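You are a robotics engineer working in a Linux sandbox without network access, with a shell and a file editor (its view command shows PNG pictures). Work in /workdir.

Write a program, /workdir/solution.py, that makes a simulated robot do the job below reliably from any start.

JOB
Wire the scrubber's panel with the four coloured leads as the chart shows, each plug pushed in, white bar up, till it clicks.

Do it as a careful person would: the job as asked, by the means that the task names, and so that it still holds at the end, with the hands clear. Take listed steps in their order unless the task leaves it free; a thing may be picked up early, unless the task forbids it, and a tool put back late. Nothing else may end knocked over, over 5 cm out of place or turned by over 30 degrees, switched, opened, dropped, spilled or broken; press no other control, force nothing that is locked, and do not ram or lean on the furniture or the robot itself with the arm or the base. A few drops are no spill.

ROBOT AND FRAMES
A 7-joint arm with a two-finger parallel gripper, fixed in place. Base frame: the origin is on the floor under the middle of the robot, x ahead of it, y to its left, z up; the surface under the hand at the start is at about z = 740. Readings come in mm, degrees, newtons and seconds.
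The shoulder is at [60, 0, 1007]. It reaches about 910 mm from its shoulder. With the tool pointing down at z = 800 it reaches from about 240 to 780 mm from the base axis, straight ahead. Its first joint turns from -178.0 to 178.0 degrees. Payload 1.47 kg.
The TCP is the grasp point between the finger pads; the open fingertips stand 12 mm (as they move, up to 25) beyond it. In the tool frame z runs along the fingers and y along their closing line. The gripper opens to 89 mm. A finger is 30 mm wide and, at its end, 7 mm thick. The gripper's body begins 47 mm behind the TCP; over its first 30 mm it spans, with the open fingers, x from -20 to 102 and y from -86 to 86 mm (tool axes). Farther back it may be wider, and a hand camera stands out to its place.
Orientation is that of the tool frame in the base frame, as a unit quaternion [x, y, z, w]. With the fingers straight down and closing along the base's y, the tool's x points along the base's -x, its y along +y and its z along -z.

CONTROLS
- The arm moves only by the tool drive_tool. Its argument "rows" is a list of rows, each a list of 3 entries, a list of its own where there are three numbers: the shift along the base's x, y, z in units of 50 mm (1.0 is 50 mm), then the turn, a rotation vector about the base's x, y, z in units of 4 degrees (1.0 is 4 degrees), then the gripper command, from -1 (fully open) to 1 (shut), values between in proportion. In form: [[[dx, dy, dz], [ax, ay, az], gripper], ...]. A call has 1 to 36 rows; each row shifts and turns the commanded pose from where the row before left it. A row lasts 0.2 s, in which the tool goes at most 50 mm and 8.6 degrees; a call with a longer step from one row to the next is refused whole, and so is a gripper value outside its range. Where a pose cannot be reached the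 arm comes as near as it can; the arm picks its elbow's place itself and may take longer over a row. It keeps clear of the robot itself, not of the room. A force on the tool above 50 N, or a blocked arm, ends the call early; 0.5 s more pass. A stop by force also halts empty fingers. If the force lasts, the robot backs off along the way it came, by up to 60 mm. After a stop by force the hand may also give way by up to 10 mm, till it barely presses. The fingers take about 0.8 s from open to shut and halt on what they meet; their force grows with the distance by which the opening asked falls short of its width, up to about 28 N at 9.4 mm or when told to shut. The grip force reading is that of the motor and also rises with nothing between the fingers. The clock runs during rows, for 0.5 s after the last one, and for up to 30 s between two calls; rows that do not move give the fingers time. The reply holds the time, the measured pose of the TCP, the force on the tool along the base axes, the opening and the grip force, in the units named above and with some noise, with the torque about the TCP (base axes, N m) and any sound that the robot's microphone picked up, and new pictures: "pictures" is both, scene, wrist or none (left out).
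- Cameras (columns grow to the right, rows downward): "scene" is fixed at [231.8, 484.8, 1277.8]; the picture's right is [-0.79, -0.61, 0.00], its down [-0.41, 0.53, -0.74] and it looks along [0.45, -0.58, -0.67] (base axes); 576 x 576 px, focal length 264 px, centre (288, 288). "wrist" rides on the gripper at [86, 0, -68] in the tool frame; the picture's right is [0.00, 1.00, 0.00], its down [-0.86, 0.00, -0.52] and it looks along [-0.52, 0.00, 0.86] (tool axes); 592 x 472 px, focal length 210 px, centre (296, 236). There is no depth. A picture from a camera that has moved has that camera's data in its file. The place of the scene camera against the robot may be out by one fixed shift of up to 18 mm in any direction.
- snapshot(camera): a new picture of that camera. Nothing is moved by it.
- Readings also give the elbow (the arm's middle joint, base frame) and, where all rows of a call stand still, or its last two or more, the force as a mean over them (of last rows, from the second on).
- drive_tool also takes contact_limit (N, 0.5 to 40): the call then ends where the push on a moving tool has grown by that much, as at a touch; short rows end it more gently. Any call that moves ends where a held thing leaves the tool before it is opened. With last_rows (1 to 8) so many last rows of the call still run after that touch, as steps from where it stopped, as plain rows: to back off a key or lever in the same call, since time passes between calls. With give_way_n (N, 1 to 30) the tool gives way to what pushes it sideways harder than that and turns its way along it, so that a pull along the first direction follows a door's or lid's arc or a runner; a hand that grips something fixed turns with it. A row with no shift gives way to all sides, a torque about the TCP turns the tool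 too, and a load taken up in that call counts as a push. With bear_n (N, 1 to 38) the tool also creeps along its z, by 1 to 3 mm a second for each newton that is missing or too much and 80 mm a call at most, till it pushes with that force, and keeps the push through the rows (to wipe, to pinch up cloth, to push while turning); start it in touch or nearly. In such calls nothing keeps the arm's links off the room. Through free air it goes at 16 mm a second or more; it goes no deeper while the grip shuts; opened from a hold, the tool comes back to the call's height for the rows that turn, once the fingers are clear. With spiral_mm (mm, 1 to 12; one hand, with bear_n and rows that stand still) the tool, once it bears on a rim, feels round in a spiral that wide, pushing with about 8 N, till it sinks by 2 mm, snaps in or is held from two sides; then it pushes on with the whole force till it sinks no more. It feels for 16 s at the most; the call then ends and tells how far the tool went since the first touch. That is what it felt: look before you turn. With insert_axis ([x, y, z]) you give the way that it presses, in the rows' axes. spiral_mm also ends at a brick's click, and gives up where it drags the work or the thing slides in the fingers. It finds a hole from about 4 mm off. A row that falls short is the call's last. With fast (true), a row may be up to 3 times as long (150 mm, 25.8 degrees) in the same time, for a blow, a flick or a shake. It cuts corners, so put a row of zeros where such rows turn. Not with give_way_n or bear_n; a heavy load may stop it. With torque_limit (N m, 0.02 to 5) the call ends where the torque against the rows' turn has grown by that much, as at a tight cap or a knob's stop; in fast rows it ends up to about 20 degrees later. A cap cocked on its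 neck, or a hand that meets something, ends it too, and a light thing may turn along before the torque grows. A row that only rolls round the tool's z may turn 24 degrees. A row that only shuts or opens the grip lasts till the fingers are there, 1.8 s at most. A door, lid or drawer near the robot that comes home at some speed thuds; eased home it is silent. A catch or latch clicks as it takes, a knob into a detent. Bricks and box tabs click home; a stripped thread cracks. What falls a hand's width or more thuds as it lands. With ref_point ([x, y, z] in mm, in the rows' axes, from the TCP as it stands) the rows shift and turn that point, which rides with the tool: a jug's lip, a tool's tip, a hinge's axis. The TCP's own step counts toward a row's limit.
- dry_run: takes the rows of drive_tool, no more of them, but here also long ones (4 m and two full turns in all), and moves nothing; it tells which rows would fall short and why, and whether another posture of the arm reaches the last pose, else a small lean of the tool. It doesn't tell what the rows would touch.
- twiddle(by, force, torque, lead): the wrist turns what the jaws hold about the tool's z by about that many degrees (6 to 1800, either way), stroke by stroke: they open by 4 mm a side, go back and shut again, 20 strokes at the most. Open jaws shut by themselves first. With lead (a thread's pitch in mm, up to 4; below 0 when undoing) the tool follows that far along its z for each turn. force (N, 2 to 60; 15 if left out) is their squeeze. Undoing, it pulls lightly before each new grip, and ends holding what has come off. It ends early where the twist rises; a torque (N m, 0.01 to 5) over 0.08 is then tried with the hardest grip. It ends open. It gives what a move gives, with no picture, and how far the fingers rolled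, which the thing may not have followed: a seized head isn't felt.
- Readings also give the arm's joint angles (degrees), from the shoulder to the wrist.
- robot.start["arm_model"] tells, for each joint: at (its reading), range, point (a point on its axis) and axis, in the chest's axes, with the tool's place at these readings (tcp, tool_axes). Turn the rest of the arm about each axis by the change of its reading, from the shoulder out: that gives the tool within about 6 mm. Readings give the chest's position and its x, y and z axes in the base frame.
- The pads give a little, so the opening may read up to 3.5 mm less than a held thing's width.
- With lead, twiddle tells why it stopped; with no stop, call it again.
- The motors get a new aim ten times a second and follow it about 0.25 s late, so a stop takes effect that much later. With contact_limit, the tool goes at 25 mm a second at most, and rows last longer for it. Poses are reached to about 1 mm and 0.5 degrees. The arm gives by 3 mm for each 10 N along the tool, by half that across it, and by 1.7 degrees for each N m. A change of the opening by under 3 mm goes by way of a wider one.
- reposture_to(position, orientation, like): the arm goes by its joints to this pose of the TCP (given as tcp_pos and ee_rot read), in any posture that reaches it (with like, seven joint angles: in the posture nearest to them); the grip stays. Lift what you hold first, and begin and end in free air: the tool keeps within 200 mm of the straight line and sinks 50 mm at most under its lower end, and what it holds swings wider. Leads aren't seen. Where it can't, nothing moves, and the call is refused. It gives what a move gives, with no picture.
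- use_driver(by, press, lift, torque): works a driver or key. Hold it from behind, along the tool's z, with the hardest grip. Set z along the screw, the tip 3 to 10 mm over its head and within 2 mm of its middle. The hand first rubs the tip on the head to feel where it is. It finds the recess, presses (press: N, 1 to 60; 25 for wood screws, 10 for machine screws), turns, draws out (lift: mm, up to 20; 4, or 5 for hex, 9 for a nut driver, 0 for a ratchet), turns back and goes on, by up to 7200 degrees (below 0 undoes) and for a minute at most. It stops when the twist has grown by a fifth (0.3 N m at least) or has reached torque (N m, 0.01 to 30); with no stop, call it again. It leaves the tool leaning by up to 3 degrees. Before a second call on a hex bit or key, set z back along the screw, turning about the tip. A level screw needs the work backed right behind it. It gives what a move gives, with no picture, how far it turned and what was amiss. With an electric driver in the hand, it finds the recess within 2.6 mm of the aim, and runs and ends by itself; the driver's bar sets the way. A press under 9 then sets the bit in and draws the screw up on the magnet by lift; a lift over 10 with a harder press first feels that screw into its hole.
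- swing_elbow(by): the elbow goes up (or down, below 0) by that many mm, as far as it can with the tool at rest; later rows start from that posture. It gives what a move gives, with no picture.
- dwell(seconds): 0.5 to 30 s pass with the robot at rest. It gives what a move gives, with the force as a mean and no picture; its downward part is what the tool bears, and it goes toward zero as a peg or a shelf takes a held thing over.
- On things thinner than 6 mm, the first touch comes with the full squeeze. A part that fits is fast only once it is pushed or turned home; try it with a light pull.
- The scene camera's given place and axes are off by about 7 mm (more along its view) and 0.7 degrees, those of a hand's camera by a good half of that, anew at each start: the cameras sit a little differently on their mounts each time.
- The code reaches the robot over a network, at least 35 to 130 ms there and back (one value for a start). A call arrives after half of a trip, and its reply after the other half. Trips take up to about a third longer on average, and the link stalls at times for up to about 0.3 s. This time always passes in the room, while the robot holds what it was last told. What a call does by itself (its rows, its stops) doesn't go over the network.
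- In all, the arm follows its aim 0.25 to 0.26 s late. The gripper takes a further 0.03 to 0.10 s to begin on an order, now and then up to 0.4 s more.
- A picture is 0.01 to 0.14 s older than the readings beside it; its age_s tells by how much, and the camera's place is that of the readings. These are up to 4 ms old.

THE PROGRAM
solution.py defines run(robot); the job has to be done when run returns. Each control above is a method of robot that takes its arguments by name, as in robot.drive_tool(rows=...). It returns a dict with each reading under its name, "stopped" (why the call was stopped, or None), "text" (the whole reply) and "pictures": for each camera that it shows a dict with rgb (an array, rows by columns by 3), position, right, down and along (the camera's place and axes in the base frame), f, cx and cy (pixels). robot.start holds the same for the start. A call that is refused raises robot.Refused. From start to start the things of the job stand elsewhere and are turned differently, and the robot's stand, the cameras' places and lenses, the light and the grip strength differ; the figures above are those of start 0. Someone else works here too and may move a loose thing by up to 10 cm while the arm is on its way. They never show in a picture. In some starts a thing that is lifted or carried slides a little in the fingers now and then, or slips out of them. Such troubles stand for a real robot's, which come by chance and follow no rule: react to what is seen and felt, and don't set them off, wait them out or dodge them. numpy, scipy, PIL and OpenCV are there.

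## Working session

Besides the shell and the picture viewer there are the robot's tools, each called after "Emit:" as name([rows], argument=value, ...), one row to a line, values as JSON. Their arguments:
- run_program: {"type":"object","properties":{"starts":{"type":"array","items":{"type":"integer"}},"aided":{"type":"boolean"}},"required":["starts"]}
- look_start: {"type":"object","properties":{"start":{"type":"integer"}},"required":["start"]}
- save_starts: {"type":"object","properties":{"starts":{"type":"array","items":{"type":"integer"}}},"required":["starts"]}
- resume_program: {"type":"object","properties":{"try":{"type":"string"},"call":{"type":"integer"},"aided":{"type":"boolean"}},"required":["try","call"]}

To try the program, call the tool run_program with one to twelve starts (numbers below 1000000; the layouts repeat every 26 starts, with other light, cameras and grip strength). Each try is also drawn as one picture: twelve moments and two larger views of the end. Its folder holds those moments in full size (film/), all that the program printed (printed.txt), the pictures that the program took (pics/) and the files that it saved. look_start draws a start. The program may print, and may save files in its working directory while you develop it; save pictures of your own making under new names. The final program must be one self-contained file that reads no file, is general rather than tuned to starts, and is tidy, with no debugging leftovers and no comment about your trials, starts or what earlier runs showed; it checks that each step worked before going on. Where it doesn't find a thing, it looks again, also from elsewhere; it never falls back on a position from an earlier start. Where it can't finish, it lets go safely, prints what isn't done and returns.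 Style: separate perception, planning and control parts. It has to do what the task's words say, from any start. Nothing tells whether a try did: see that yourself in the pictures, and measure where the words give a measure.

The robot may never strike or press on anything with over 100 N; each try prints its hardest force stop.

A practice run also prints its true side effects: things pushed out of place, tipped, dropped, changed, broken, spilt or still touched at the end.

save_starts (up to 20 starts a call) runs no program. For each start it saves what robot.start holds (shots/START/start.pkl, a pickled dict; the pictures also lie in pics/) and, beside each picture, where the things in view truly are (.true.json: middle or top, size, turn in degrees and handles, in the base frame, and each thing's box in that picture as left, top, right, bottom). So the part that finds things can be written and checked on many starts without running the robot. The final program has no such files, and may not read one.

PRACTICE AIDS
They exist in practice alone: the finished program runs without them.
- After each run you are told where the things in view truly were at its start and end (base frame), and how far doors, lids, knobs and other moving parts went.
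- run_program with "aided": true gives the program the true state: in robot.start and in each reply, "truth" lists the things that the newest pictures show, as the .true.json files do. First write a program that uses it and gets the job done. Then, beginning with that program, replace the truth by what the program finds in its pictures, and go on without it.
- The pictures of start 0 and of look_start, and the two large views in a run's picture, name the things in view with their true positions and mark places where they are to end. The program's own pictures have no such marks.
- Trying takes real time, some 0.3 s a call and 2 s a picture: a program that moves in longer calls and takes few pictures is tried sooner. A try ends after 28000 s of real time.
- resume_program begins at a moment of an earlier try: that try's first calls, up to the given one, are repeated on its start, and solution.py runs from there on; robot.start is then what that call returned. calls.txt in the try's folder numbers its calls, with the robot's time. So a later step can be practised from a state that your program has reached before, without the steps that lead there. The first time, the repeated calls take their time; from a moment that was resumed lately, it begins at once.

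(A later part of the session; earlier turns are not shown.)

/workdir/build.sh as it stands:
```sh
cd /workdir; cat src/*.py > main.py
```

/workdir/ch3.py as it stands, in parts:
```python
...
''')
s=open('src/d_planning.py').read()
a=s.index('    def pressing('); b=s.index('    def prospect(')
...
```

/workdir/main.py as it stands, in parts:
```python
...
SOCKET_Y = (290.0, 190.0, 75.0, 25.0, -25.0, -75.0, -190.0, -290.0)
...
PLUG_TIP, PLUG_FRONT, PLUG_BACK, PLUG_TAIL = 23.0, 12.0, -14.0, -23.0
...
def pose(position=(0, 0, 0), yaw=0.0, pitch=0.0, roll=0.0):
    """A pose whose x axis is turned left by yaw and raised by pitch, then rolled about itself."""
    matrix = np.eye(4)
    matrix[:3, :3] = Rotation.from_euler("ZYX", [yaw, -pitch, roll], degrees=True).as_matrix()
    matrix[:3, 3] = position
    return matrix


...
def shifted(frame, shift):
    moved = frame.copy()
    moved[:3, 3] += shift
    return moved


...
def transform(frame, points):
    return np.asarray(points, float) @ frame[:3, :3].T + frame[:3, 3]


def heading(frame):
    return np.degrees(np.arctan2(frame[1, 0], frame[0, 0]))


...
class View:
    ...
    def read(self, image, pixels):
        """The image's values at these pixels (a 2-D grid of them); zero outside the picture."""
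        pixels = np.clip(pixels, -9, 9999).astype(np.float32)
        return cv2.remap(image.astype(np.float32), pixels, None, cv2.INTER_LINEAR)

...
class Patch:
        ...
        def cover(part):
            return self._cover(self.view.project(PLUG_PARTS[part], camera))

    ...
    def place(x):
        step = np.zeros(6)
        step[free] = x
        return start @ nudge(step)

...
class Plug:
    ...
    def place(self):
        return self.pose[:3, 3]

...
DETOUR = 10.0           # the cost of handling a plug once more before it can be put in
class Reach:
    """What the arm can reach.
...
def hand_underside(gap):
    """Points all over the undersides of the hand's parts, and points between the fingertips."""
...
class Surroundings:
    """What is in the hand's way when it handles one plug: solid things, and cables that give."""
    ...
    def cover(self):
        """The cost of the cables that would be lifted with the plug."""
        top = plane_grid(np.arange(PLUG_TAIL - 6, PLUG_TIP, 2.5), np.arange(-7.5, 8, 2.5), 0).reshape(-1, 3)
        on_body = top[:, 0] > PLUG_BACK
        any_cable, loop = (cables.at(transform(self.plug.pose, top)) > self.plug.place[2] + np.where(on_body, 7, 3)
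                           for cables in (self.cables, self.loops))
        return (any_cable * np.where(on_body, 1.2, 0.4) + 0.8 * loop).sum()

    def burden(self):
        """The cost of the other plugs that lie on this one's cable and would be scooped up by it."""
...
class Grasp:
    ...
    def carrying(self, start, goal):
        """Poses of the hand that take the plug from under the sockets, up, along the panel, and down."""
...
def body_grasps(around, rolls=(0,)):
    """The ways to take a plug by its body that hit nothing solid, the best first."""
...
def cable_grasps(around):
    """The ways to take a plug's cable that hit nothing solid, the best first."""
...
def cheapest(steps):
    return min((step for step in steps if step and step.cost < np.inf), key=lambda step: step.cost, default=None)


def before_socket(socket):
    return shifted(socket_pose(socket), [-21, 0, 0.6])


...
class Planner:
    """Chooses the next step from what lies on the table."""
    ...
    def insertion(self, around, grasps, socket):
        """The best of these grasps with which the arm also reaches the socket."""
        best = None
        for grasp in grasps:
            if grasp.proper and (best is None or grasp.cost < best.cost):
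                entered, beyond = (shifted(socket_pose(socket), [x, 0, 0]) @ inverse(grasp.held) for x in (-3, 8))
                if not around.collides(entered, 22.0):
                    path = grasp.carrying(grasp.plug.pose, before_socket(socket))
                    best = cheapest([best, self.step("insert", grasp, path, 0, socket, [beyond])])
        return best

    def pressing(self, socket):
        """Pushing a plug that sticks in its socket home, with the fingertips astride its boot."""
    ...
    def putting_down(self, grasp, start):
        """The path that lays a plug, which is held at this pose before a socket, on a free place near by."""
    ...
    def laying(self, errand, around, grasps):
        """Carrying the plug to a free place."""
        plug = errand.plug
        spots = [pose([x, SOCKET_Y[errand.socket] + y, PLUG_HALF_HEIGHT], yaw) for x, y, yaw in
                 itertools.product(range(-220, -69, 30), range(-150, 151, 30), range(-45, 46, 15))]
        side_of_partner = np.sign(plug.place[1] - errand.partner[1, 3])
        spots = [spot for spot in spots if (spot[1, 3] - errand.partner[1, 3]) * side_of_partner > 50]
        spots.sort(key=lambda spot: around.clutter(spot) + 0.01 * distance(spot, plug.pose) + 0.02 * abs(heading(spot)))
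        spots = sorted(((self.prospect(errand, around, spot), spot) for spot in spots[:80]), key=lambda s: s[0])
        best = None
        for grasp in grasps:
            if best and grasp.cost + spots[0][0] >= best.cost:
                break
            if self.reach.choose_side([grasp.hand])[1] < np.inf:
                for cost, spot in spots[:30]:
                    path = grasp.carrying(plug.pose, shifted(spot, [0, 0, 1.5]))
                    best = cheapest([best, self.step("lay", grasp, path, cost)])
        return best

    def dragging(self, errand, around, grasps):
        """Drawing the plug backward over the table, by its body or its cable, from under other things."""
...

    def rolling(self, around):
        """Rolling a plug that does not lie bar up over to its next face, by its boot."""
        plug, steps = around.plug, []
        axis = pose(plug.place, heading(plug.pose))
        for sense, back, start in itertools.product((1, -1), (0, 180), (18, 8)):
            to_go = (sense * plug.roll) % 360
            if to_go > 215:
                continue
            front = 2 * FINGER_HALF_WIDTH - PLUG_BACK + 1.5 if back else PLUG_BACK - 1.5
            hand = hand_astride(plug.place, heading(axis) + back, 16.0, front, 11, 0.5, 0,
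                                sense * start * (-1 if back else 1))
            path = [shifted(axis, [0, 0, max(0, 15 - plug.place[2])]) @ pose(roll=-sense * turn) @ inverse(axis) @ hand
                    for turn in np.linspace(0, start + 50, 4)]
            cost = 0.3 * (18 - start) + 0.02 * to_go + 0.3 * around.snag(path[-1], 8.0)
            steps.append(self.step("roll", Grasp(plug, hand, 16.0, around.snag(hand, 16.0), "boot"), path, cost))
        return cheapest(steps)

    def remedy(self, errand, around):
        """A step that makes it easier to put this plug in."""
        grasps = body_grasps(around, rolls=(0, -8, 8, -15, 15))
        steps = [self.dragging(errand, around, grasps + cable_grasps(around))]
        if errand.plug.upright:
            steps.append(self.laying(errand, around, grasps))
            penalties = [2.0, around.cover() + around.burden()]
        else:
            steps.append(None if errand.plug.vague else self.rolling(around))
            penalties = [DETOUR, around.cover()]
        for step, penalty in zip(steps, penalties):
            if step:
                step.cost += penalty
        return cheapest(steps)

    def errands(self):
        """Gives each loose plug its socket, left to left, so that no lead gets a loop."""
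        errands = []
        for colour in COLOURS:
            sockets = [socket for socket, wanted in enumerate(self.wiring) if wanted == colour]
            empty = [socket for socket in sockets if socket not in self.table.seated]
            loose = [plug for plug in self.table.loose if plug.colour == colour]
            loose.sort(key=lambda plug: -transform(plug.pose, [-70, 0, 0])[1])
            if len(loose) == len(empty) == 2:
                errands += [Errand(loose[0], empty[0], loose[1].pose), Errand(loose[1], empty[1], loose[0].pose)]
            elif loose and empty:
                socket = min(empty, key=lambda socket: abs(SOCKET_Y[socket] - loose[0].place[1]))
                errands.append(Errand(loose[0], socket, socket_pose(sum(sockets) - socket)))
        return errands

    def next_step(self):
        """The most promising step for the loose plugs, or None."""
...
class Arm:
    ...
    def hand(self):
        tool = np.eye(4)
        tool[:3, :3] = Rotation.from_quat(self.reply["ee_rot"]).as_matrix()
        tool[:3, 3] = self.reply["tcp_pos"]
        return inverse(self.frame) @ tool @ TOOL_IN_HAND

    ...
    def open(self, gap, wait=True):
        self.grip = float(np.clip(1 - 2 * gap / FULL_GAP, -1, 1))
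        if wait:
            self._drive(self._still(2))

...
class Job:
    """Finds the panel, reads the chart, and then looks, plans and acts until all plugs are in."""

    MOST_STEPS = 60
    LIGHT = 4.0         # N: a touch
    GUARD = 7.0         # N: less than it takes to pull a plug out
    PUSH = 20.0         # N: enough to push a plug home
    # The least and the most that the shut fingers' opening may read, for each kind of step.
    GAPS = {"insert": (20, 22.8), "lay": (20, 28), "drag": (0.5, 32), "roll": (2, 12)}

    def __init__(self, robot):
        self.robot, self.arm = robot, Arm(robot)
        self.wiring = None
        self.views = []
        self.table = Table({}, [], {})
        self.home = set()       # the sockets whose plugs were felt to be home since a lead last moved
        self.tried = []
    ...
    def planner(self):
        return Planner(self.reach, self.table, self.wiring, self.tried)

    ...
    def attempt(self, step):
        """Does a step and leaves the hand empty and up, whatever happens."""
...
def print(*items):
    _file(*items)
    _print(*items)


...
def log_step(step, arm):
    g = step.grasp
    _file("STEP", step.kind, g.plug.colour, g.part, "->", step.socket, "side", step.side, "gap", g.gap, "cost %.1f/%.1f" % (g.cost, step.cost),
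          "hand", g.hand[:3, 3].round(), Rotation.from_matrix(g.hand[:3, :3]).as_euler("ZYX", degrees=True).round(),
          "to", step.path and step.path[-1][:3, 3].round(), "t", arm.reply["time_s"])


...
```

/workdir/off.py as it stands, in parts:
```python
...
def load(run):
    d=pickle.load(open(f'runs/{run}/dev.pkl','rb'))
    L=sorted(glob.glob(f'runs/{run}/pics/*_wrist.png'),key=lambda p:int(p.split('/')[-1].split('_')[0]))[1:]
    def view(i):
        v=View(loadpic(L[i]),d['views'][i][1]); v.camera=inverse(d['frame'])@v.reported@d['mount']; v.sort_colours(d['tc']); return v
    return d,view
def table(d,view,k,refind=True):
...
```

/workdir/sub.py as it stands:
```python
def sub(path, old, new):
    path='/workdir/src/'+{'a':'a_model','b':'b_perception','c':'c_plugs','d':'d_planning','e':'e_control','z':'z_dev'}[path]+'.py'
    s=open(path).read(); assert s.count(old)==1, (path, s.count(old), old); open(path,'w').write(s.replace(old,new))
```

View /workdir/v/a.png

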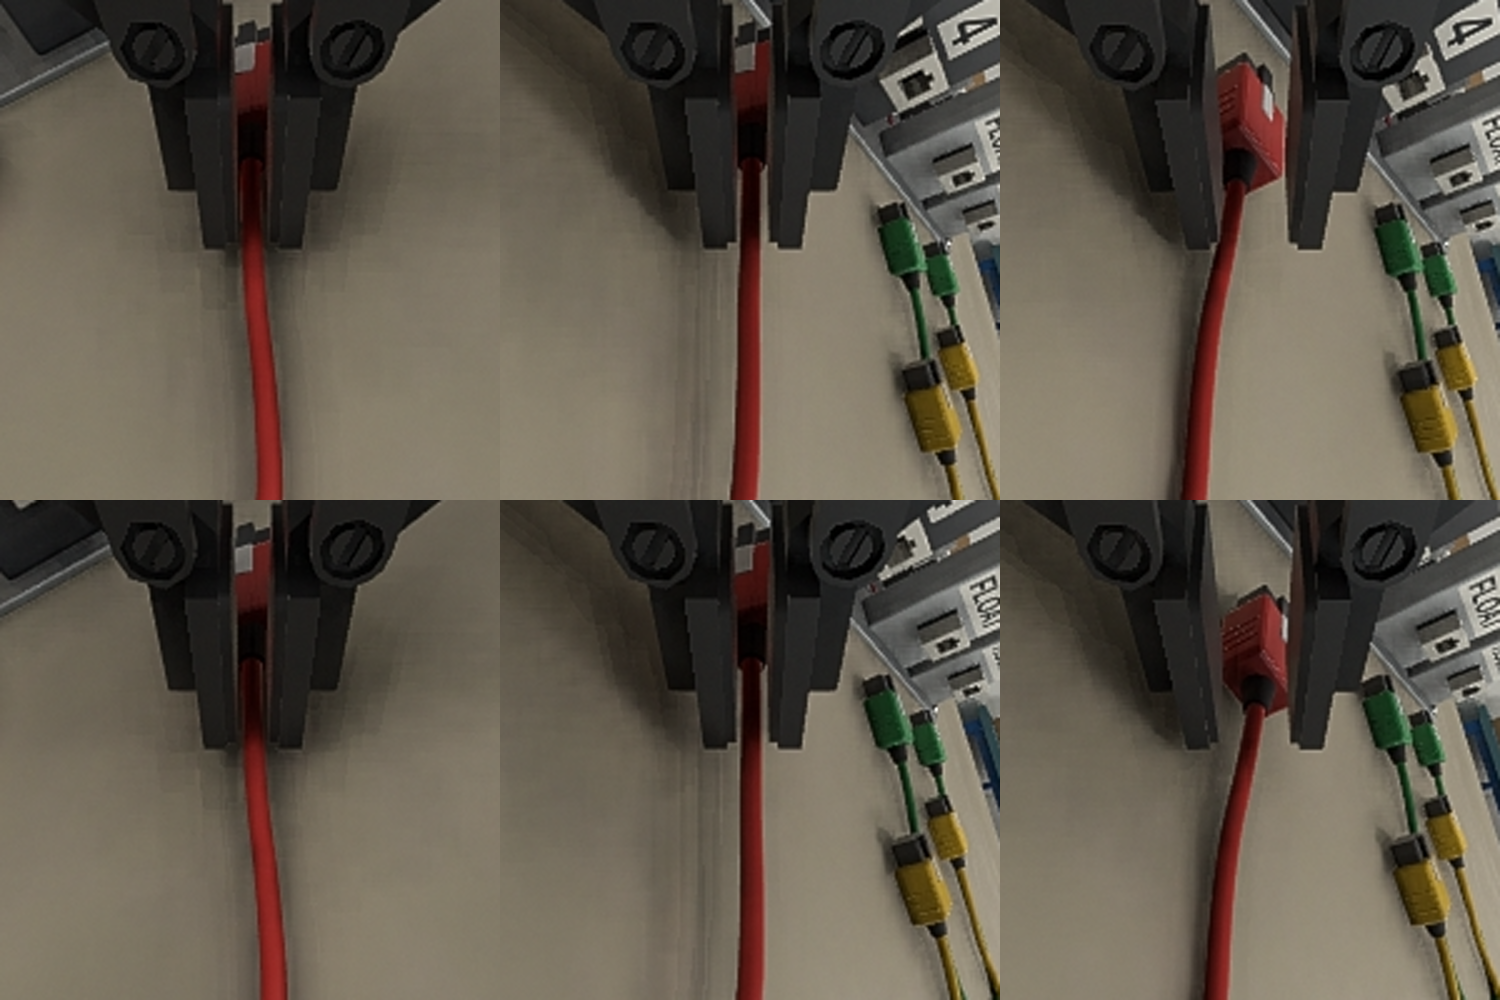

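```bash
cd /workdir && cat > ch5.py <<'P'
from sub import sub
s=open('src/d_planning.py').read()
a=s.index('    def rolling('); b=s.index('    def errands(')
s=s[:a]+'''    def remedy(self, errand, around):
        """A step that makes it easier to put this plug in."""
        grasps = body_grasps(around, rolls=(0, -8, 8, -15, 15))
        drag = self.dragging(errand, around, grasps + cable_grasps(around))
        lay = self.laying(errand, around, grasps)
        if drag:
            drag.cost += 2.0 if errand.plug.upright else DETOUR
        if lay:
            lay.cost += around.cover() + around.burden()
        return cheapest([drag, lay])

'''+s[b:]
open('src/d_planning.py','w').write(s)
sub('d','''        """Carrying the plug to a free place."""
        plug = errand.plug
''','''        """Carrying the plug to a free place.

        One that does not lie bar up is let go half turned over; its cable does the rest.
        """
        plug = errand.plug
        face = 90 * round(plug.roll / 90)
        release = pose([0, 0, 12 if face else 1.5], roll=face - 35 * np.sign(face))
''')
sub('d','''        best = None
        for grasp in grasps:
            if best and grasp.cost + spots[0][0] >= best.cost:''','''        best = None
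        for grasp in grasps if spots else ():
            if best and grasp.cost + spots[0][0] >= best.cost:''')
sub('d','shifted(spot, [0, 0, 1.5]))','spot @ release)')
sub('e','''"lay": (20, 28), "drag": (0.5, 32), "roll": (2, 12)}''','''"lay": (15, 28), "drag": (0.5, 32)}''')
P
python3 ch5.py && sh build.sh && cp main.py solution.py && cat > fake.py <<'P'
from off import *
d,view=load('014_start2'); S,T=table(d,view,10,False)
p0=T.loose[0]
for roll,z,m in ((90,10.5,.9),(-90,10.5,.9),(179,8,.9),(0,8,.5)):
    T.loose=[Plug(p0.colour,pose([*p0.place[:2],z],heading(p0.pose),0,roll),m)]
    P=Planner(Reach(d['frame'],1),T,d['wiring'],[]); st=P.next_step()
    class A: reply={'time_s':0}
    log_step(st,A); print(Rotation.from_matrix(st.path[-1][:3,:3]).as_euler('ZYX',degrees=True).round(), transform(st.path[-1],hand_underside(25.0)[0])[:,2].min())
for s in T.seated:
    st=P.pressing(s); log_step(st,A)
T.loose=[p0]; g=body_grasps(Surroundings(T,p0))[0]
print([ (h@g.held)[:3,3].round() for h in P.putting_down(g,before_socket(0))])
P
python3 fake.py
```

```text
      option red 0 regret 0.0 cover 0.0 burden 0.0 None
      remedy red 0 ('drag', 'cable', 23.9)
STEP drag red cable -> None side 1 gap 22.0 cost 2.5/24.4 hand [-88. 244.  25.] [51.  0.  0.] to [-116.  209.   26.] t 0
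[51.  0.  0.] 1.5
      option red 0 regret 0.0 cover 0.0 burden 0.0 None
      remedy red 0 ('drag', 'cable', 23.9)
STEP drag red cable -> None side 1 gap 22.0 cost 2.5/24.4 hand [-88. 244.  25.] [51.  0.  0.] to [-116.  209.   26.] t 0
[51.  0.  0.] 1.5
      option red 0 regret 0.0 cover 0.0 burden 0.0 None
      remedy red 0 ('lay', 'body', 10.7)
STEP lay red body -> None side 1 gap 36.0 cost 0.0/16.4 hand [-66. 272.  26.] [51.  0.  0.] to [-80. 296.  35.] t 0
[ 30.   0. -35.] 3.6546016121339555
      option red 0 regret 0.0 cover 0.0 burden 0.0 None
      remedy red 0 ('drag', 'cable', 15.9)
STEP drag red cable -> None side 1 gap 22.0 cost 2.5/19.6 hand [-87. 244.  25.] [40.  0.  0.] to [-121.  215.   26.] t 0
[40.  0.  0.] 1.5
STEP press yellow boot -> 2 side 1 gap 13.0 cost 12.5/12.5 hand [-58.  75.  64.] [  0. -22.   0.] to [-49.  75.  64.] t 0
STEP press yellow boot -> 6 side 1 gap 13.0 cost 0.4/0.4 hand [ -52. -190.   61.] [ 0. -4.  0.] to [ -43. -190.   61.] t 0
STEP press red boot -> 3 side 1 gap 13.0 cost 0.4/0.4 hand [-52.  25.  61.] [ 0. -4.  0.] to [-43.  25.  61.] t 0
STEP press green boot -> 7 side 1 gap 13.0 cost 0.4/0.4 hand [ -52. -290.   61.] [ 0. -4.  0.] to [ -43. -290.   61.] t 0
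STEP press blue boot -> 4 side 1 gap 13.0 cost 0.4/0.4 hand [-52. -25.  61.] [ 0. -4.  0.] to [-43. -25.  61.] t 0
STEP press blue boot -> 1 side 1 gap 13.0 cost 1.6/1.6 hand [-52. 190.  61.] [ 0. -4.  0.] to [-43. 190.  61.] t 0
STEP press green boot -> 5 side 1 gap 13.0 cost 0.4/0.4 hand [-52. -75.  61.] [ 0. -4.  0.] to [-43. -75.  61.] t 0
[array([-33., 290.,  44.]), array([-33., 290.,  70.]), array([-60., 290.,  70.]), array([-100.,  230.,   70.]), array([-100.,  230.,   70.]), array([-100.,  230.,   10.])]
```

```bash
cd /workdir && cat > ch6.py <<'P'
from sub import sub
sub('d','''        release = pose([0, 0, 12 if face else 1.5], roll=face - 35 * np.sign(face))
''','''        releases = [(3.5 - turn / 10, pose([0, 0, 12], roll=face - turn * np.sign(face))) for turn in (35, 10)]
        releases = releases if face else [(0, pose([0, 0, 1.5]))]
''')
sub('d','''                for cost, spot in spots[:30]:
                    path = grasp.carrying(plug.pose, spot @ release)
                    best = cheapest([best, self.step("lay", grasp, path, cost)])
''','''                for (cost, spot), (extra, release) in itertools.product(spots[:30], releases):
                    path = grasp.carrying(plug.pose, spot @ release)
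                    best = cheapest([best, self.step("lay", grasp, path, cost + extra)])
''')
sub('e','''        due = [socket for socket in sorted(set(seated) - self.home, key=lambda s: abs(SOCKET_Y[s] - self.arm.hand[1, 3]))
               if len(seated) == len(SOCKET_Y) or seated[socket].place[0] < -PLUG_FRONT - 3.5]
        done = 0
        for socket in sorted(due, reverse=bool(due) and due[0] > 3):
            step = self.planner.pressing(socket)
            if step and step.cost < 3 * DETOUR:
                self.attempt(step)
                done += 1
        step = self.planner.next_step() if not done and (effort or not missing) else None
        if step:
            self.attempt(step)
        return bool(done or step)
''','''        due = [socket for socket in sorted(set(seated) - self.home, reverse=bool(self.arm.hand[1, 3] < 0))
               if len(seated) == len(SOCKET_Y) or seated[socket].place[0] < -PLUG_FRONT - 3.5]
        steps = [step for step in map(self.planner.pressing, due) if step]
        if not steps and (effort or not missing):
            steps = [step for step in [self.planner.next_step()] if step]
        for step in steps:
            self.attempt(step)
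        return bool(steps)
''')
sub('d','''        plug, gap, steps = self.table.seated[socket], 13.0, []
''','''        if sum(old.kind == "press" and old.socket == socket for old in self.tried) > 3:
            return None
        plug, gap, steps = self.table.seated[socket], 13.0, []
''')
P
python3 ch6.py && sh build.sh && cp main.py solution.py && python3 fake.py | head -12
```

```text
      option red 0 regret 0.0 cover 0.0 burden 0.0 None
      remedy red 0 ('drag', 'cable', 23.9)
STEP drag red cable -> None side 1 gap 22.0 cost 2.5/24.4 hand [-88. 244.  25.] [51.  0.  0.] to [-116.  209.   26.] t 0
[51.  0.  0.] 1.5
      option red 0 regret 0.0 cover 0.0 burden 0.0 None
      remedy red 0 ('drag', 'cable', 23.9)
STEP drag red cable -> None side 1 gap 22.0 cost 2.5/24.4 hand [-88. 244.  25.] [51.  0.  0.] to [-116.  209.   26.] t 0
[51.  0.  0.] 1.5
      option red 0 regret 0.0 cover 0.0 burden 0.0 None
      remedy red 0 ('lay', 'body', 10.7)
STEP lay red body -> None side 1 gap 36.0 cost 0.0/16.4 hand [-66. 272.  26.] [51.  0.  0.] to [-80. 296.  35.] t 0
[ 30.   0. -35.] 3.6546016121339555
```

Emit:
run_program(starts=[15,16,17,18,19,20,22,23,25,29,33,40])

```text
start 15: the program ran to its end; ended at 817 s after 390 calls; force stops 0; side effects: none; picture: runs/016_start15/film.png
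truly, at the start (base frame, mm): red lead middle [371.0, 353.0, 743.0]; red plug middle [421.0, 469.0, 748.0], turned -134.0 degrees; red plug middle [491.0, 392.0, 748.0], turned -133.0 degrees; blue lead middle [179.0, 575.0, 743.0]; blue plug middle [275.0, 657.0, 748.0], turned -164.0 degrees; blue plug middle [304.0, 557.0, 748.0], turned -159.0 degrees; yellow lead middle [602.0, 33.0, 743.0]; yellow plug middle [657.0, 136.0, 748.0], turned -147.0 degrees; yellow plug middle [715.0, 87.0, 748.0], turned -141.0 degrees; green lead middle [555.0, 188.0, 743.0]; green plug middle [547.0, 313.0, 748.0], turned -107.0 degrees; green plug middle [644.0, 278.0, 748.0], turned -117.0 degrees
truly, at the end (base frame, mm): red lead middle [362.0, 441.0, 763.0]; red plug middle [334.0, 602.0, 780.0], turned -23.0 degrees; red plug middle [521.0, 415.0, 780.0], turned 22.0 degrees; blue lead middle [408.0, 382.0, 760.0]; blue plug middle [405.0, 531.0, 780.0], turned -25.0 degrees; blue plug middle [557.0, 380.0, 780.0], turned 15.0 degrees; yellow lead middle [512.0, 291.0, 760.0]; yellow plug middle [486.0, 450.0, 780.0], turned 86.0 degrees; yellow plug middle [673.0, 263.0, 780.0], turned 22.0 degrees; green lead middle [594.0, 195.0, 759.0]; green plug middle [592.0, 344.0, 780.0], turned 114.0 degrees; green plug middle [744.0, 192.0, 780.0], turned 96.0 degrees
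All eight plugs are home.

start 16: the program ran to its end; ended at 1485 s after 806 calls; force stops 0; side effects: none; picture: runs/016_start16/film.png
truly, at the start (base frame, mm): red lead middle [275.0, 291.0, 743.0]; red plug middle [345.0, 396.0, 748.0], turned -145.0 degrees; red plug middle [400.0, 308.0, 748.0], turned -143.0 degrees; blue lead middle [200.0, 420.0, 743.0]; blue plug middle [256.0, 533.0, 748.0], turned -141.0 degrees; blue plug middle [322.0, 452.0, 748.0], turned -136.0 degrees; yellow lead middle [524.0, 84.0, 743.0]; yellow plug middle [610.0, 177.0, 748.0], turned -162.0 degrees; yellow plug middle [651.0, 81.0, 748.0], turned -158.0 degrees; green lead middle [424.0, 240.0, 743.0]; green plug middle [524.0, 318.0, 748.0], turned 13.0 degrees; green plug middle [547.0, 216.0, 748.0], turned 13.0 degrees
truly, at the end (base frame, mm): red lead middle [326.0, 405.0, 765.0]; red plug middle [298.0, 567.0, 781.0], turned -159.0 degrees; red plug middle [486.0, 380.0, 780.0], turned -19.0 degrees; blue lead middle [372.0, 347.0, 761.0]; blue plug middle [369.0, 496.0, 781.0], turned -148.0 degrees; blue plug middle [521.0, 344.0, 780.0], turned -93.0 degrees; yellow lead middle [477.0, 253.0, 764.0]; yellow plug middle [450.0, 415.0, 780.0], turned -5.0 degrees; yellow plug middle [638.0, 228.0, 780.0], turned -31.0 degrees; green lead middle [559.0, 160.0, 761.0]; green plug middle [556.0, 309.0, 781.0], turned -153.0 degrees; green plug middle [709.0, 157.0, 780.0], turned -93.0 degrees
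Setback with a red plug: out of reach
Setback with a red plug: the plug is not home
Setback with a blue plug: the plug is not home
Setback with a yellow plug: the plug is not home
Setback with a red plug: the plug is not home
Setback with a blue plug: the plug is not home
Setback with a green plug: the plug is not home
Setback with a yellow plug: the plug is not home
Setback with a green plug: the plug is not home
Setback with a red plug: the plug is not home
Setback with a blue plug: the plug is not home
Setback with a red plug: the plug is not home
Setback with a blue plug: the plug is not home
Setback with a green plug: the plug is not home
Setback with a yellow plug: the plug is not home
Setback with a green plug: the plug is not home
Setback with a red plug: the plug is not home
Setback with a blue plug: the plug is not home
Setback with a blue plug: the plug is not home
Setback with a green plug: the plug is not home
Setback with a yellow plug: the plug is not home
Setback with a green plug: the plug is not home
Setback with a red plug: the plug is not home
Setback with a blue plug: the plug is not home
Setback with a blue plug: the plug is not home
Setback with a green plug: the plug is not home
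Setback with a green plug: the plug is not home
No picture from there: out of reach
No picture from there: out of reach
Not done: the plug in socket PUMP was not felt to be home.
Not done: the plug in socket VALVE was not felt to be home.
Not done: the plug in socket 3 was not felt to be home.
Not done: the plug in socket 4 was not felt to be home.
Not done: the plug in socket HOURS was not felt to be home.

start 17: the program ran to its end; ended at 865 s after 426 calls; force stops 0; side effects: none; picture: runs/016_start17/film.png
truly, at the start (base frame, mm): red lead middle [373.0, 214.0, 743.0]; red plug middle [376.0, 340.0, 748.0], turned -112.0 degrees; red plug middle [470.0, 295.0, 748.0], turned -111.0 degrees; blue lead middle [246.0, 306.0, 743.0]; blue plug middle [240.0, 432.0, 748.0], turned -111.0 degrees; blue plug middle [337.0, 394.0, 748.0], turned -107.0 degrees; yellow lead middle [559.0, 64.0, 743.0]; yellow plug middle [668.0, 125.0, 748.0], turned -175.0 degrees; yellow plug middle [679.0, 22.0, 748.0], turned -149.0 degrees; green lead middle [484.0, 101.0, 745.0]; green plug middle [519.0, 223.0, 748.0], turned -91.0 degrees; green plug middle [597.0, 155.0, 748.0], turned -131.0 degrees
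truly, at the end (base frame, mm): red lead middle [362.0, 370.0, 763.0]; red plug middle [334.0, 532.0, 780.0], turned -19.0 degrees; red plug middle [521.0, 344.0, 780.0], turned 72.0 degrees; blue lead middle [408.0, 311.0, 759.0]; blue plug middle [405.0, 461.0, 780.0], turned -41.0 degrees; blue plug middle [557.0, 309.0, 780.0], turned -29.0 degrees; yellow lead middle [512.0, 218.0, 762.0]; yellow plug middle [486.0, 379.0, 780.0], turned 16.0 degrees; yellow plug middle [673.0, 192.0, 780.0], turned 100.0 degrees; green lead middle [595.0, 124.0, 759.0]; green plug middle [592.0, 273.0, 780.0], turned -37.0 degrees; green plug middle [744.0, 121.0, 780.0], turned -31.0 degrees
Setback with a yellow plug: the plug is not home
Setback with a green plug: the plug is not home
All eight plugs are home.

start 18: the program ran to its end; ended at 838 s after 435 calls; force stops 0; side effects: none; picture: runs/016_start18/film.png
truly, at the start (base frame, mm): red lead middle [375.0, -83.0, 743.0]; red plug middle [481.0, -16.0, 748.0], turned -165.0 degrees; red plug middle [497.0, -118.0, 748.0], turned -159.0 degrees; blue lead middle [409.0, 161.0, 743.0]; blue plug middle [530.0, 199.0, 748.0], turned 174.0 degrees; blue plug middle [518.0, 96.0, 748.0], turned 178.0 degrees; yellow lead middle [360.0, -358.0, 743.0]; yellow plug middle [486.0, -360.0, 748.0], turned 150.0 degrees; yellow plug middle [442.0, -455.0, 748.0], turned 153.0 degrees; green lead middle [341.0, -201.0, 743.0]; green plug middle [464.0, -166.0, 748.0], turned 164.0 degrees; green plug middle [445.0, -268.0, 748.0], turned 166.0 degrees
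truly, at the end (base frame, mm): red lead middle [467.0, 7.0, 763.0]; red plug middle [562.0, 140.0, 780.0], turned 24.0 degrees; red plug middle [562.0, -125.0, 780.0], turned 73.0 degrees; blue lead middle [458.0, -68.0, 759.0]; blue plug middle [562.0, 40.0, 780.0], turned 74.0 degrees; blue plug middle [562.0, -175.0, 780.0], turned -56.0 degrees; yellow lead middle [466.0, -207.0, 765.0]; yellow plug middle [562.0, -75.0, 780.0], turned -26.0 degrees; green lead middle [459.0, -336.0, 759.0]; green plug middle [562.0, -225.0, 780.0], turned 43.0 degrees; green plug middle [562.0, -440.0, 780.0], turned 73.0 degrees
Setback with a green plug: the plug is not home
Setback with a yellow plug: the plug is not home
Setback with a green plug: the plug is not home
Setback with a green plug: the plug is not home
All eight plugs are home.

start 19: the program ran to its end; ended at 844 s after 406 calls; force stops 0; side effects: none; picture: runs/016_start19/film.png
truly, at the start (base frame, mm): red lead middle [433.0, 234.0, 743.0]; red plug middle [409.0, 358.0, 748.0], turned -100.0 degrees; red plug middle [510.0, 334.0, 748.0], turned -99.0 degrees; blue lead middle [235.0, 507.0, 743.0]; blue plug middle [295.0, 618.0, 748.0], turned -142.0 degrees; blue plug middle [358.0, 536.0, 748.0], turned -138.0 degrees; yellow lead middle [596.0, 18.0, 745.0]; yellow plug middle [608.0, 146.0, 749.0], turned -118.0 degrees; yellow plug middle [693.0, 92.0, 748.0], turned -134.0 degrees; green lead middle [592.0, 144.0, 743.0]; green plug middle [562.0, 267.0, 748.0], turned -97.0 degrees; green plug middle [664.0, 248.0, 748.0], turned -103.0 degrees
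truly, at the end (base frame, mm): red lead middle [396.0, 406.0, 763.0]; red plug middle [369.0, 567.0, 780.0], turned -29.0 degrees; red plug middle [556.0, 380.0, 780.0], turned 63.0 degrees; blue lead middle [443.0, 346.0, 760.0]; blue plug middle [440.0, 496.0, 780.0], turned -11.0 degrees; blue plug middle [592.0, 344.0, 780.0], turned 32.0 degrees; yellow lead middle [547.0, 254.0, 763.0]; yellow plug middle [521.0, 415.0, 780.0], turned 16.0 degrees; yellow plug middle [708.0, 228.0, 780.0], turned 126.0 degrees; green lead middle [630.0, 160.0, 759.0]; green plug middle [627.0, 309.0, 780.0], turned -13.0 degrees; green plug middle [779.0, 157.0, 780.0], turned 114.0 degrees
Setback with a yellow plug: the plug is not home
All eight plugs are home.

start 20: the program ran to its end; ended at 1108 s after 616 calls; force stops 0; side effects: none; picture: runs/016_start20/film.png
truly, at the start (base frame, mm): red lead middle [430.0, 316.0, 743.0]; red plug middle [471.0, 436.0, 748.0], turned -130.0 degrees; red plug middle [547.0, 365.0, 748.0], turned -129.0 degrees; blue lead middle [267.0, 383.0, 743.0]; blue plug middle [250.0, 508.0, 748.0], turned -106.0 degrees; blue plug middle [350.0, 480.0, 748.0], turned -101.0 degrees; yellow lead middle [726.0, 5.0, 743.0]; yellow plug middle [692.0, 127.0, 748.0], turned -104.0 degrees; yellow plug middle [795.0, 111.0, 748.0], turned -100.0 degrees; green lead middle [584.0, 159.0, 743.0]; green plug middle [603.0, 283.0, 748.0], turned -121.0 degrees; green plug middle [690.0, 227.0, 748.0], turned -125.0 degrees
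truly, at the end (base frame, mm): red lead middle [397.0, 405.0, 763.0]; red plug middle [369.0, 567.0, 780.0], turned -17.0 degrees; red plug middle [556.0, 380.0, 780.0], turned -10.0 degrees; blue lead middle [443.0, 347.0, 759.0]; blue plug middle [440.0, 496.0, 780.0], turned 73.0 degrees; blue plug middle [592.0, 344.0, 780.0], turned 53.0 degrees; yellow lead middle [547.0, 254.0, 763.0]; yellow plug middle [521.0, 415.0, 780.0], turned -171.0 degrees; yellow plug middle [709.0, 228.0, 780.0], turned -16.0 degrees; green lead middle [629.0, 160.0, 760.0]; green plug middle [627.0, 309.0, 781.0], turned -131.0 degrees; green plug middle [779.0, 157.0, 780.0], turned 4.0 degrees
Setback with a yellow plug: the plug is not home
Setback with a red plug: the plug is not home
Setback with a green plug: the plug is not home
Setback with a yellow plug: the plug is not home
Setback with a green plug: the plug is not home
Setback with a yellow plug: the plug is not home
Setback with a green plug: the plug is not home
Setback with a yellow plug: the plug is not home
Setback with a green plug: the plug is not home
Setback with a yellow plug: the plug is not home
Setback with a green plug: the plug is not home
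Not done: the plug in socket 1 was not felt to be home.
Not done: the plug in socket 4 was not felt to be home.

start 22: the program ran to its end; ended at 708 s after 387 calls; force stops 0; side effects: none; picture: runs/016_start22/film.png
truly, at the start (base frame, mm): red lead middle [328.0, 281.0, 743.0]; red plug middle [324.0, 407.0, 748.0], turned -108.0 degrees; red plug middle [420.0, 368.0, 748.0], turned -110.0 degrees; blue lead middle [167.0, 442.0, 743.0]; blue plug middle [217.0, 558.0, 748.0], turned -137.0 degrees; blue plug middle [287.0, 482.0, 748.0], turned -133.0 degrees; yellow lead middle [547.0, 108.0, 743.0]; yellow plug middle [578.0, 231.0, 748.0], turned -134.0 degrees; yellow plug middle [660.0, 166.0, 748.0], turned -130.0 degrees; green lead middle [409.0, 182.0, 743.0]; green plug middle [450.0, 297.0, 748.0], turned -131.0 degrees; green plug middle [519.0, 241.0, 748.0], turned -135.0 degrees
truly, at the end (base frame, mm): red lead middle [291.0, 440.0, 765.0]; red plug middle [263.0, 602.0, 780.0], turned -112.0 degrees; red plug middle [450.0, 415.0, 780.0], turned 153.0 degrees; blue lead middle [337.0, 382.0, 760.0]; blue plug middle [334.0, 532.0, 780.0], turned -37.0 degrees; blue plug middle [486.0, 379.0, 780.0], turned -110.0 degrees; yellow lead middle [440.0, 288.0, 772.0]; yellow plug middle [415.0, 450.0, 780.0], turned -122.0 degrees; yellow plug middle [603.0, 263.0, 780.0], turned -31.0 degrees; green lead middle [360.0, 230.0, 745.0]; green plug middle [521.0, 344.0, 781.0], turned -142.0 degrees; green plug middle [295.0, 155.0, 618.0], turned 126.0 degrees
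Not done: the plug in socket PUMP was not felt to be home.
Not done: the plug in socket VALVE was not felt to be home.
Not done: the plug in socket 1 was not felt to be home.
Not done: the plug in socket 2 was not felt to be home.
Not done: the plug in socket 3 was not felt to be home.
Not done: the plug in socket 4 was not felt to be home.
Not done: the plug in socket FLOAT was not felt to be home.
Not done: there is no plug in socket HOURS.

start 23: the program ran to its end; ended at 1107 s after 606 calls; force stops 0; side effects: none; picture: runs/016_start23/film.png
truly, at the start (base frame, mm): red lead middle [310.0, 358.0, 743.0]; red plug middle [386.0, 459.0, 748.0], turned -147.0 degrees; red plug middle [436.0, 369.0, 748.0], turned -146.0 degrees; blue lead middle [239.0, 507.0, 743.0]; blue plug middle [287.0, 624.0, 748.0], turned -136.0 degrees; blue plug middle [359.0, 549.0, 748.0], turned -132.0 degrees; yellow lead middle [513.0, 123.0, 745.0]; yellow plug middle [525.0, 249.0, 748.0], turned -120.0 degrees; yellow plug middle [615.0, 197.0, 748.0], turned 129.0 degrees; green lead middle [493.0, 208.0, 743.0]; green plug middle [490.0, 334.0, 748.0], turned -113.0 degrees; green plug middle [586.0, 294.0, 748.0], turned -115.0 degrees
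truly, at the end (base frame, mm): red lead middle [362.0, 442.0, 758.0]; red plug middle [334.0, 602.0, 780.0], turned -19.0 degrees; red plug middle [521.0, 415.0, 780.0], turned -8.0 degrees; blue lead middle [406.0, 383.0, 760.0]; blue plug middle [404.0, 532.0, 780.0], turned 115.0 degrees; blue plug middle [556.0, 380.0, 780.0], turned 115.0 degrees; yellow lead middle [513.0, 290.0, 760.0]; yellow plug middle [486.0, 450.0, 780.0], turned 21.0 degrees; yellow plug middle [673.0, 263.0, 780.0], turned -125.0 degrees; green lead middle [592.0, 198.0, 760.0]; green plug middle [592.0, 344.0, 780.0], turned 12.0 degrees; green plug middle [744.0, 192.0, 781.0], turned -135.0 degrees
Setback with a green plug: the plug is not home
Setback with a yellow plug: the plug is not home
Setback with a green plug: the plug is not home
Setback with a blue plug: the plug is not home
Setback with a green plug: the plug is not home
Setback with a yellow plug: the plug is not home
Setback with a blue plug: the plug is not home
Setback with a green plug: the plug is not home
Setback with a yellow plug: the plug is not home
Setback with a green plug: the plug is not home
Setback with a yellow plug: the plug is not home
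Not done: the plug in socket FLOAT was not felt to be home.
Not done: the plug in socket HOURS was not felt to be home.

start 25: the program ran to its end; ended at 1314 s after 682 calls; force stops 0; side effects: none; picture: runs/016_start25/film.png
truly, at the start (base frame, mm): red lead middle [452.0, 287.0, 743.0]; red plug middle [522.0, 390.0, 748.0], turned -124.0 degrees; red plug middle [578.0, 302.0, 748.0], turned -136.0 degrees; blue lead middle [334.0, 407.0, 743.0]; blue plug middle [388.0, 521.0, 748.0], turned -140.0 degrees; blue plug middle [456.0, 442.0, 748.0], turned -135.0 degrees; yellow lead middle [472.0, 56.0, 742.0]; yellow plug middle [562.0, 139.0, 749.0], turned -162.0 degrees; yellow plug middle [599.0, 49.0, 748.0], turned -169.0 degrees; green lead middle [481.0, 179.0, 745.0]; green plug middle [498.0, 310.0, 749.0], turned -120.0 degrees; green plug middle [594.0, 236.0, 748.0], turned -115.0 degrees
truly, at the end (base frame, mm): red lead middle [374.0, 434.0, 765.0]; red plug middle [334.0, 602.0, 780.0], turned 78.0 degrees; red plug middle [521.0, 415.0, 780.0], turned -24.0 degrees; blue lead middle [399.0, 398.0, 762.0]; blue plug middle [405.0, 531.0, 780.0], turned -71.0 degrees; blue plug middle [556.0, 379.0, 781.0], turned -128.0 degrees; yellow lead middle [513.0, 288.0, 763.0]; yellow plug middle [485.0, 449.0, 778.0], turned 45.0 degrees; yellow plug middle [673.0, 263.0, 780.0], turned 65.0 degrees; green lead middle [594.0, 195.0, 759.0]; green plug middle [592.0, 344.0, 780.0], turned -39.0 degrees; green plug middle [744.0, 192.0, 780.0], turned -38.0 degrees
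Setback with a blue plug: something is under the fingers
Setback with a red plug: the plug is not home
Setback with a blue plug: the plug is not home
Setback with a blue plug: the plug is not home
Setback with a green plug: the plug is not home
Setback with a red plug: the plug is not home
Setback with a blue plug: the plug is not home
Setback with a blue plug: the plug is not home
Setback with a green plug: the plug is not home
Setback with a red plug: the plug is not home
Setback with a blue plug: the plug is not home
Setback with a blue plug: the plug is not home
Setback with a green plug: the plug is not home
Setback with a blue plug: the plug is not home
Setback with a blue plug: the plug is not home
Not done: the plug in socket VALVE was not felt to be home.
Not done: the plug in socket 3 was not felt to be home.

start 29: the program ran to its end; ended at 859 s after 419 calls; force stops 0; side effects: none; picture: runs/016_start29/film.png
truly, at the start (base frame, mm): red lead middle [322.0, 334.0, 743.0]; red plug middle [415.0, 421.0, 748.0], turned -158.0 degrees; red plug middle [448.0, 322.0, 748.0], turned -157.0 degrees; blue lead middle [232.0, 449.0, 743.0]; blue plug middle [290.0, 561.0, 748.0], turned -142.0 degrees; blue plug middle [355.0, 479.0, 748.0], turned -137.0 degrees; yellow lead middle [522.0, 184.0, 745.0]; yellow plug middle [612.0, 270.0, 748.0], turned -116.0 degrees; yellow plug middle [650.0, 173.0, 748.0], turned 74.0 degrees; green lead middle [420.0, 205.0, 743.0]; green plug middle [519.0, 283.0, 748.0], turned -165.0 degrees; green plug middle [544.0, 182.0, 748.0], turned -170.0 degrees
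truly, at the end (base frame, mm): red lead middle [397.0, 406.0, 759.0]; red plug middle [369.0, 567.0, 780.0], turned -15.0 degrees; red plug middle [557.0, 380.0, 780.0], turned 14.0 degrees; blue lead middle [443.0, 347.0, 759.0]; blue plug middle [440.0, 496.0, 780.0], turned 67.0 degrees; blue plug middle [592.0, 344.0, 780.0], turned 7.0 degrees; yellow lead middle [547.0, 254.0, 761.0]; yellow plug middle [521.0, 415.0, 780.0], turned -91.0 degrees; green plug middle [627.0, 309.0, 779.0], turned 50.0 degrees
All eight plugs are home.

start 33: the program ran to its end; ended at 1034 s after 555 calls; force stops 0; side effects: none; picture: runs/016_start33/film.png
truly, at the start (base frame, mm): red lead middle [410.0, 233.0, 743.0]; red plug middle [405.0, 359.0, 748.0], turned -108.0 degrees; red plug middle [501.0, 320.0, 748.0], turned -108.0 degrees; blue lead middle [307.0, 347.0, 743.0]; blue plug middle [291.0, 472.0, 748.0], turned -107.0 degrees; blue plug middle [391.0, 442.0, 748.0], turned -102.0 degrees; yellow lead middle [628.0, 10.0, 743.0]; yellow plug middle [699.0, 115.0, 748.0], turned -153.0 degrees; yellow plug middle [753.0, 26.0, 748.0], turned -149.0 degrees; green lead middle [522.0, 120.0, 743.0]; green plug middle [551.0, 242.0, 748.0], turned -126.0 degrees; green plug middle [633.0, 179.0, 748.0], turned -130.0 degrees
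truly, at the end (base frame, mm): red lead middle [397.0, 336.0, 759.0]; red plug middle [369.0, 496.0, 780.0], turned 8.0 degrees; red plug middle [556.0, 309.0, 780.0], turned -87.0 degrees; blue lead middle [442.0, 276.0, 759.0]; blue plug middle [440.0, 425.0, 780.0], turned 24.0 degrees; blue plug middle [592.0, 273.0, 780.0], turned -29.0 degrees; yellow lead middle [557.0, 176.0, 764.0]; yellow plug middle [521.0, 344.0, 779.0], turned 5.0 degrees; yellow plug middle [709.0, 157.0, 781.0], turned -84.0 degrees; green lead middle [618.0, 118.0, 762.0]; green plug middle [627.0, 238.0, 780.0], turned 111.0 degrees; green plug middle [779.0, 86.0, 780.0], turned 119.0 degrees
Setback with a green plug: the plug is not home
Setback with a yellow plug: the plug is not home
Setback with a green plug: the plug is not home
Setback with a yellow plug: the plug is not home
Setback with a yellow plug: the plug is not home
Setback with a yellow plug: the plug is not home
No picture from there: out of reach
No picture from there: out of reach
Not done: the plug in socket FLOAT was not felt to be home.

start 40: the program ran to its end; ended at 1185 s after 597 calls; force stops 0; side effects: none; picture: runs/016_start40/film.png
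truly, at the start (base frame, mm): red lead middle [429.0, -158.0, 743.0]; red plug middle [538.0, -93.0, 748.0], turned -170.0 degrees; red plug middle [550.0, -196.0, 748.0], turned -169.0 degrees; blue lead middle [468.0, 188.0, 743.0]; blue plug middle [594.0, 191.0, 748.0], turned 157.0 degrees; blue plug middle [554.0, 95.0, 748.0], turned 162.0 degrees; yellow lead middle [315.0, -410.0, 743.0]; yellow plug middle [440.0, -391.0, 748.0], turned 138.0 degrees; yellow plug middle [412.0, -491.0, 748.0], turned 175.0 degrees; green lead middle [385.0, -321.0, 743.0]; green plug middle [488.0, -275.0, 748.0], turned 4.0 degrees; green plug middle [508.0, -377.0, 748.0], turned -32.0 degrees
truly, at the end (base frame, mm): red lead middle [468.0, -43.0, 760.0]; red plug middle [562.0, 90.0, 780.0], turned -32.0 degrees; red plug middle [562.0, -175.0, 779.0], turned 21.0 degrees; blue lead middle [467.0, -138.0, 758.0]; blue plug middle [562.0, -10.0, 780.0], turned -1.0 degrees; blue plug middle [561.0, -225.0, 778.0], turned 4.0 degrees; yellow lead middle [467.0, -258.0, 760.0]; yellow plug middle [562.0, -125.0, 780.0], turned -79.0 degrees; green lead middle [462.0, -364.0, 759.0]; green plug middle [562.0, -275.0, 779.0], turned -18.0 degrees
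Setback with a blue plug: the arm was stopped: stopped in row 6: the held thing left the tool; the commanded pose is now the measured one
Setback with a green plug: the fingers did not close squarely on the plug's cable alone
Setback with a green plug: the arm was stopped: stopped in row 3: the force on the tool changed by as much as was asked; the commanded pose now lies on the row's line, as far along as the tool got
Setback with a yellow plug: the plug is not home
Setback with a yellow plug: the plug is not home
Setback with a yellow plug: the plug is not home
All eight plugs are home.
```

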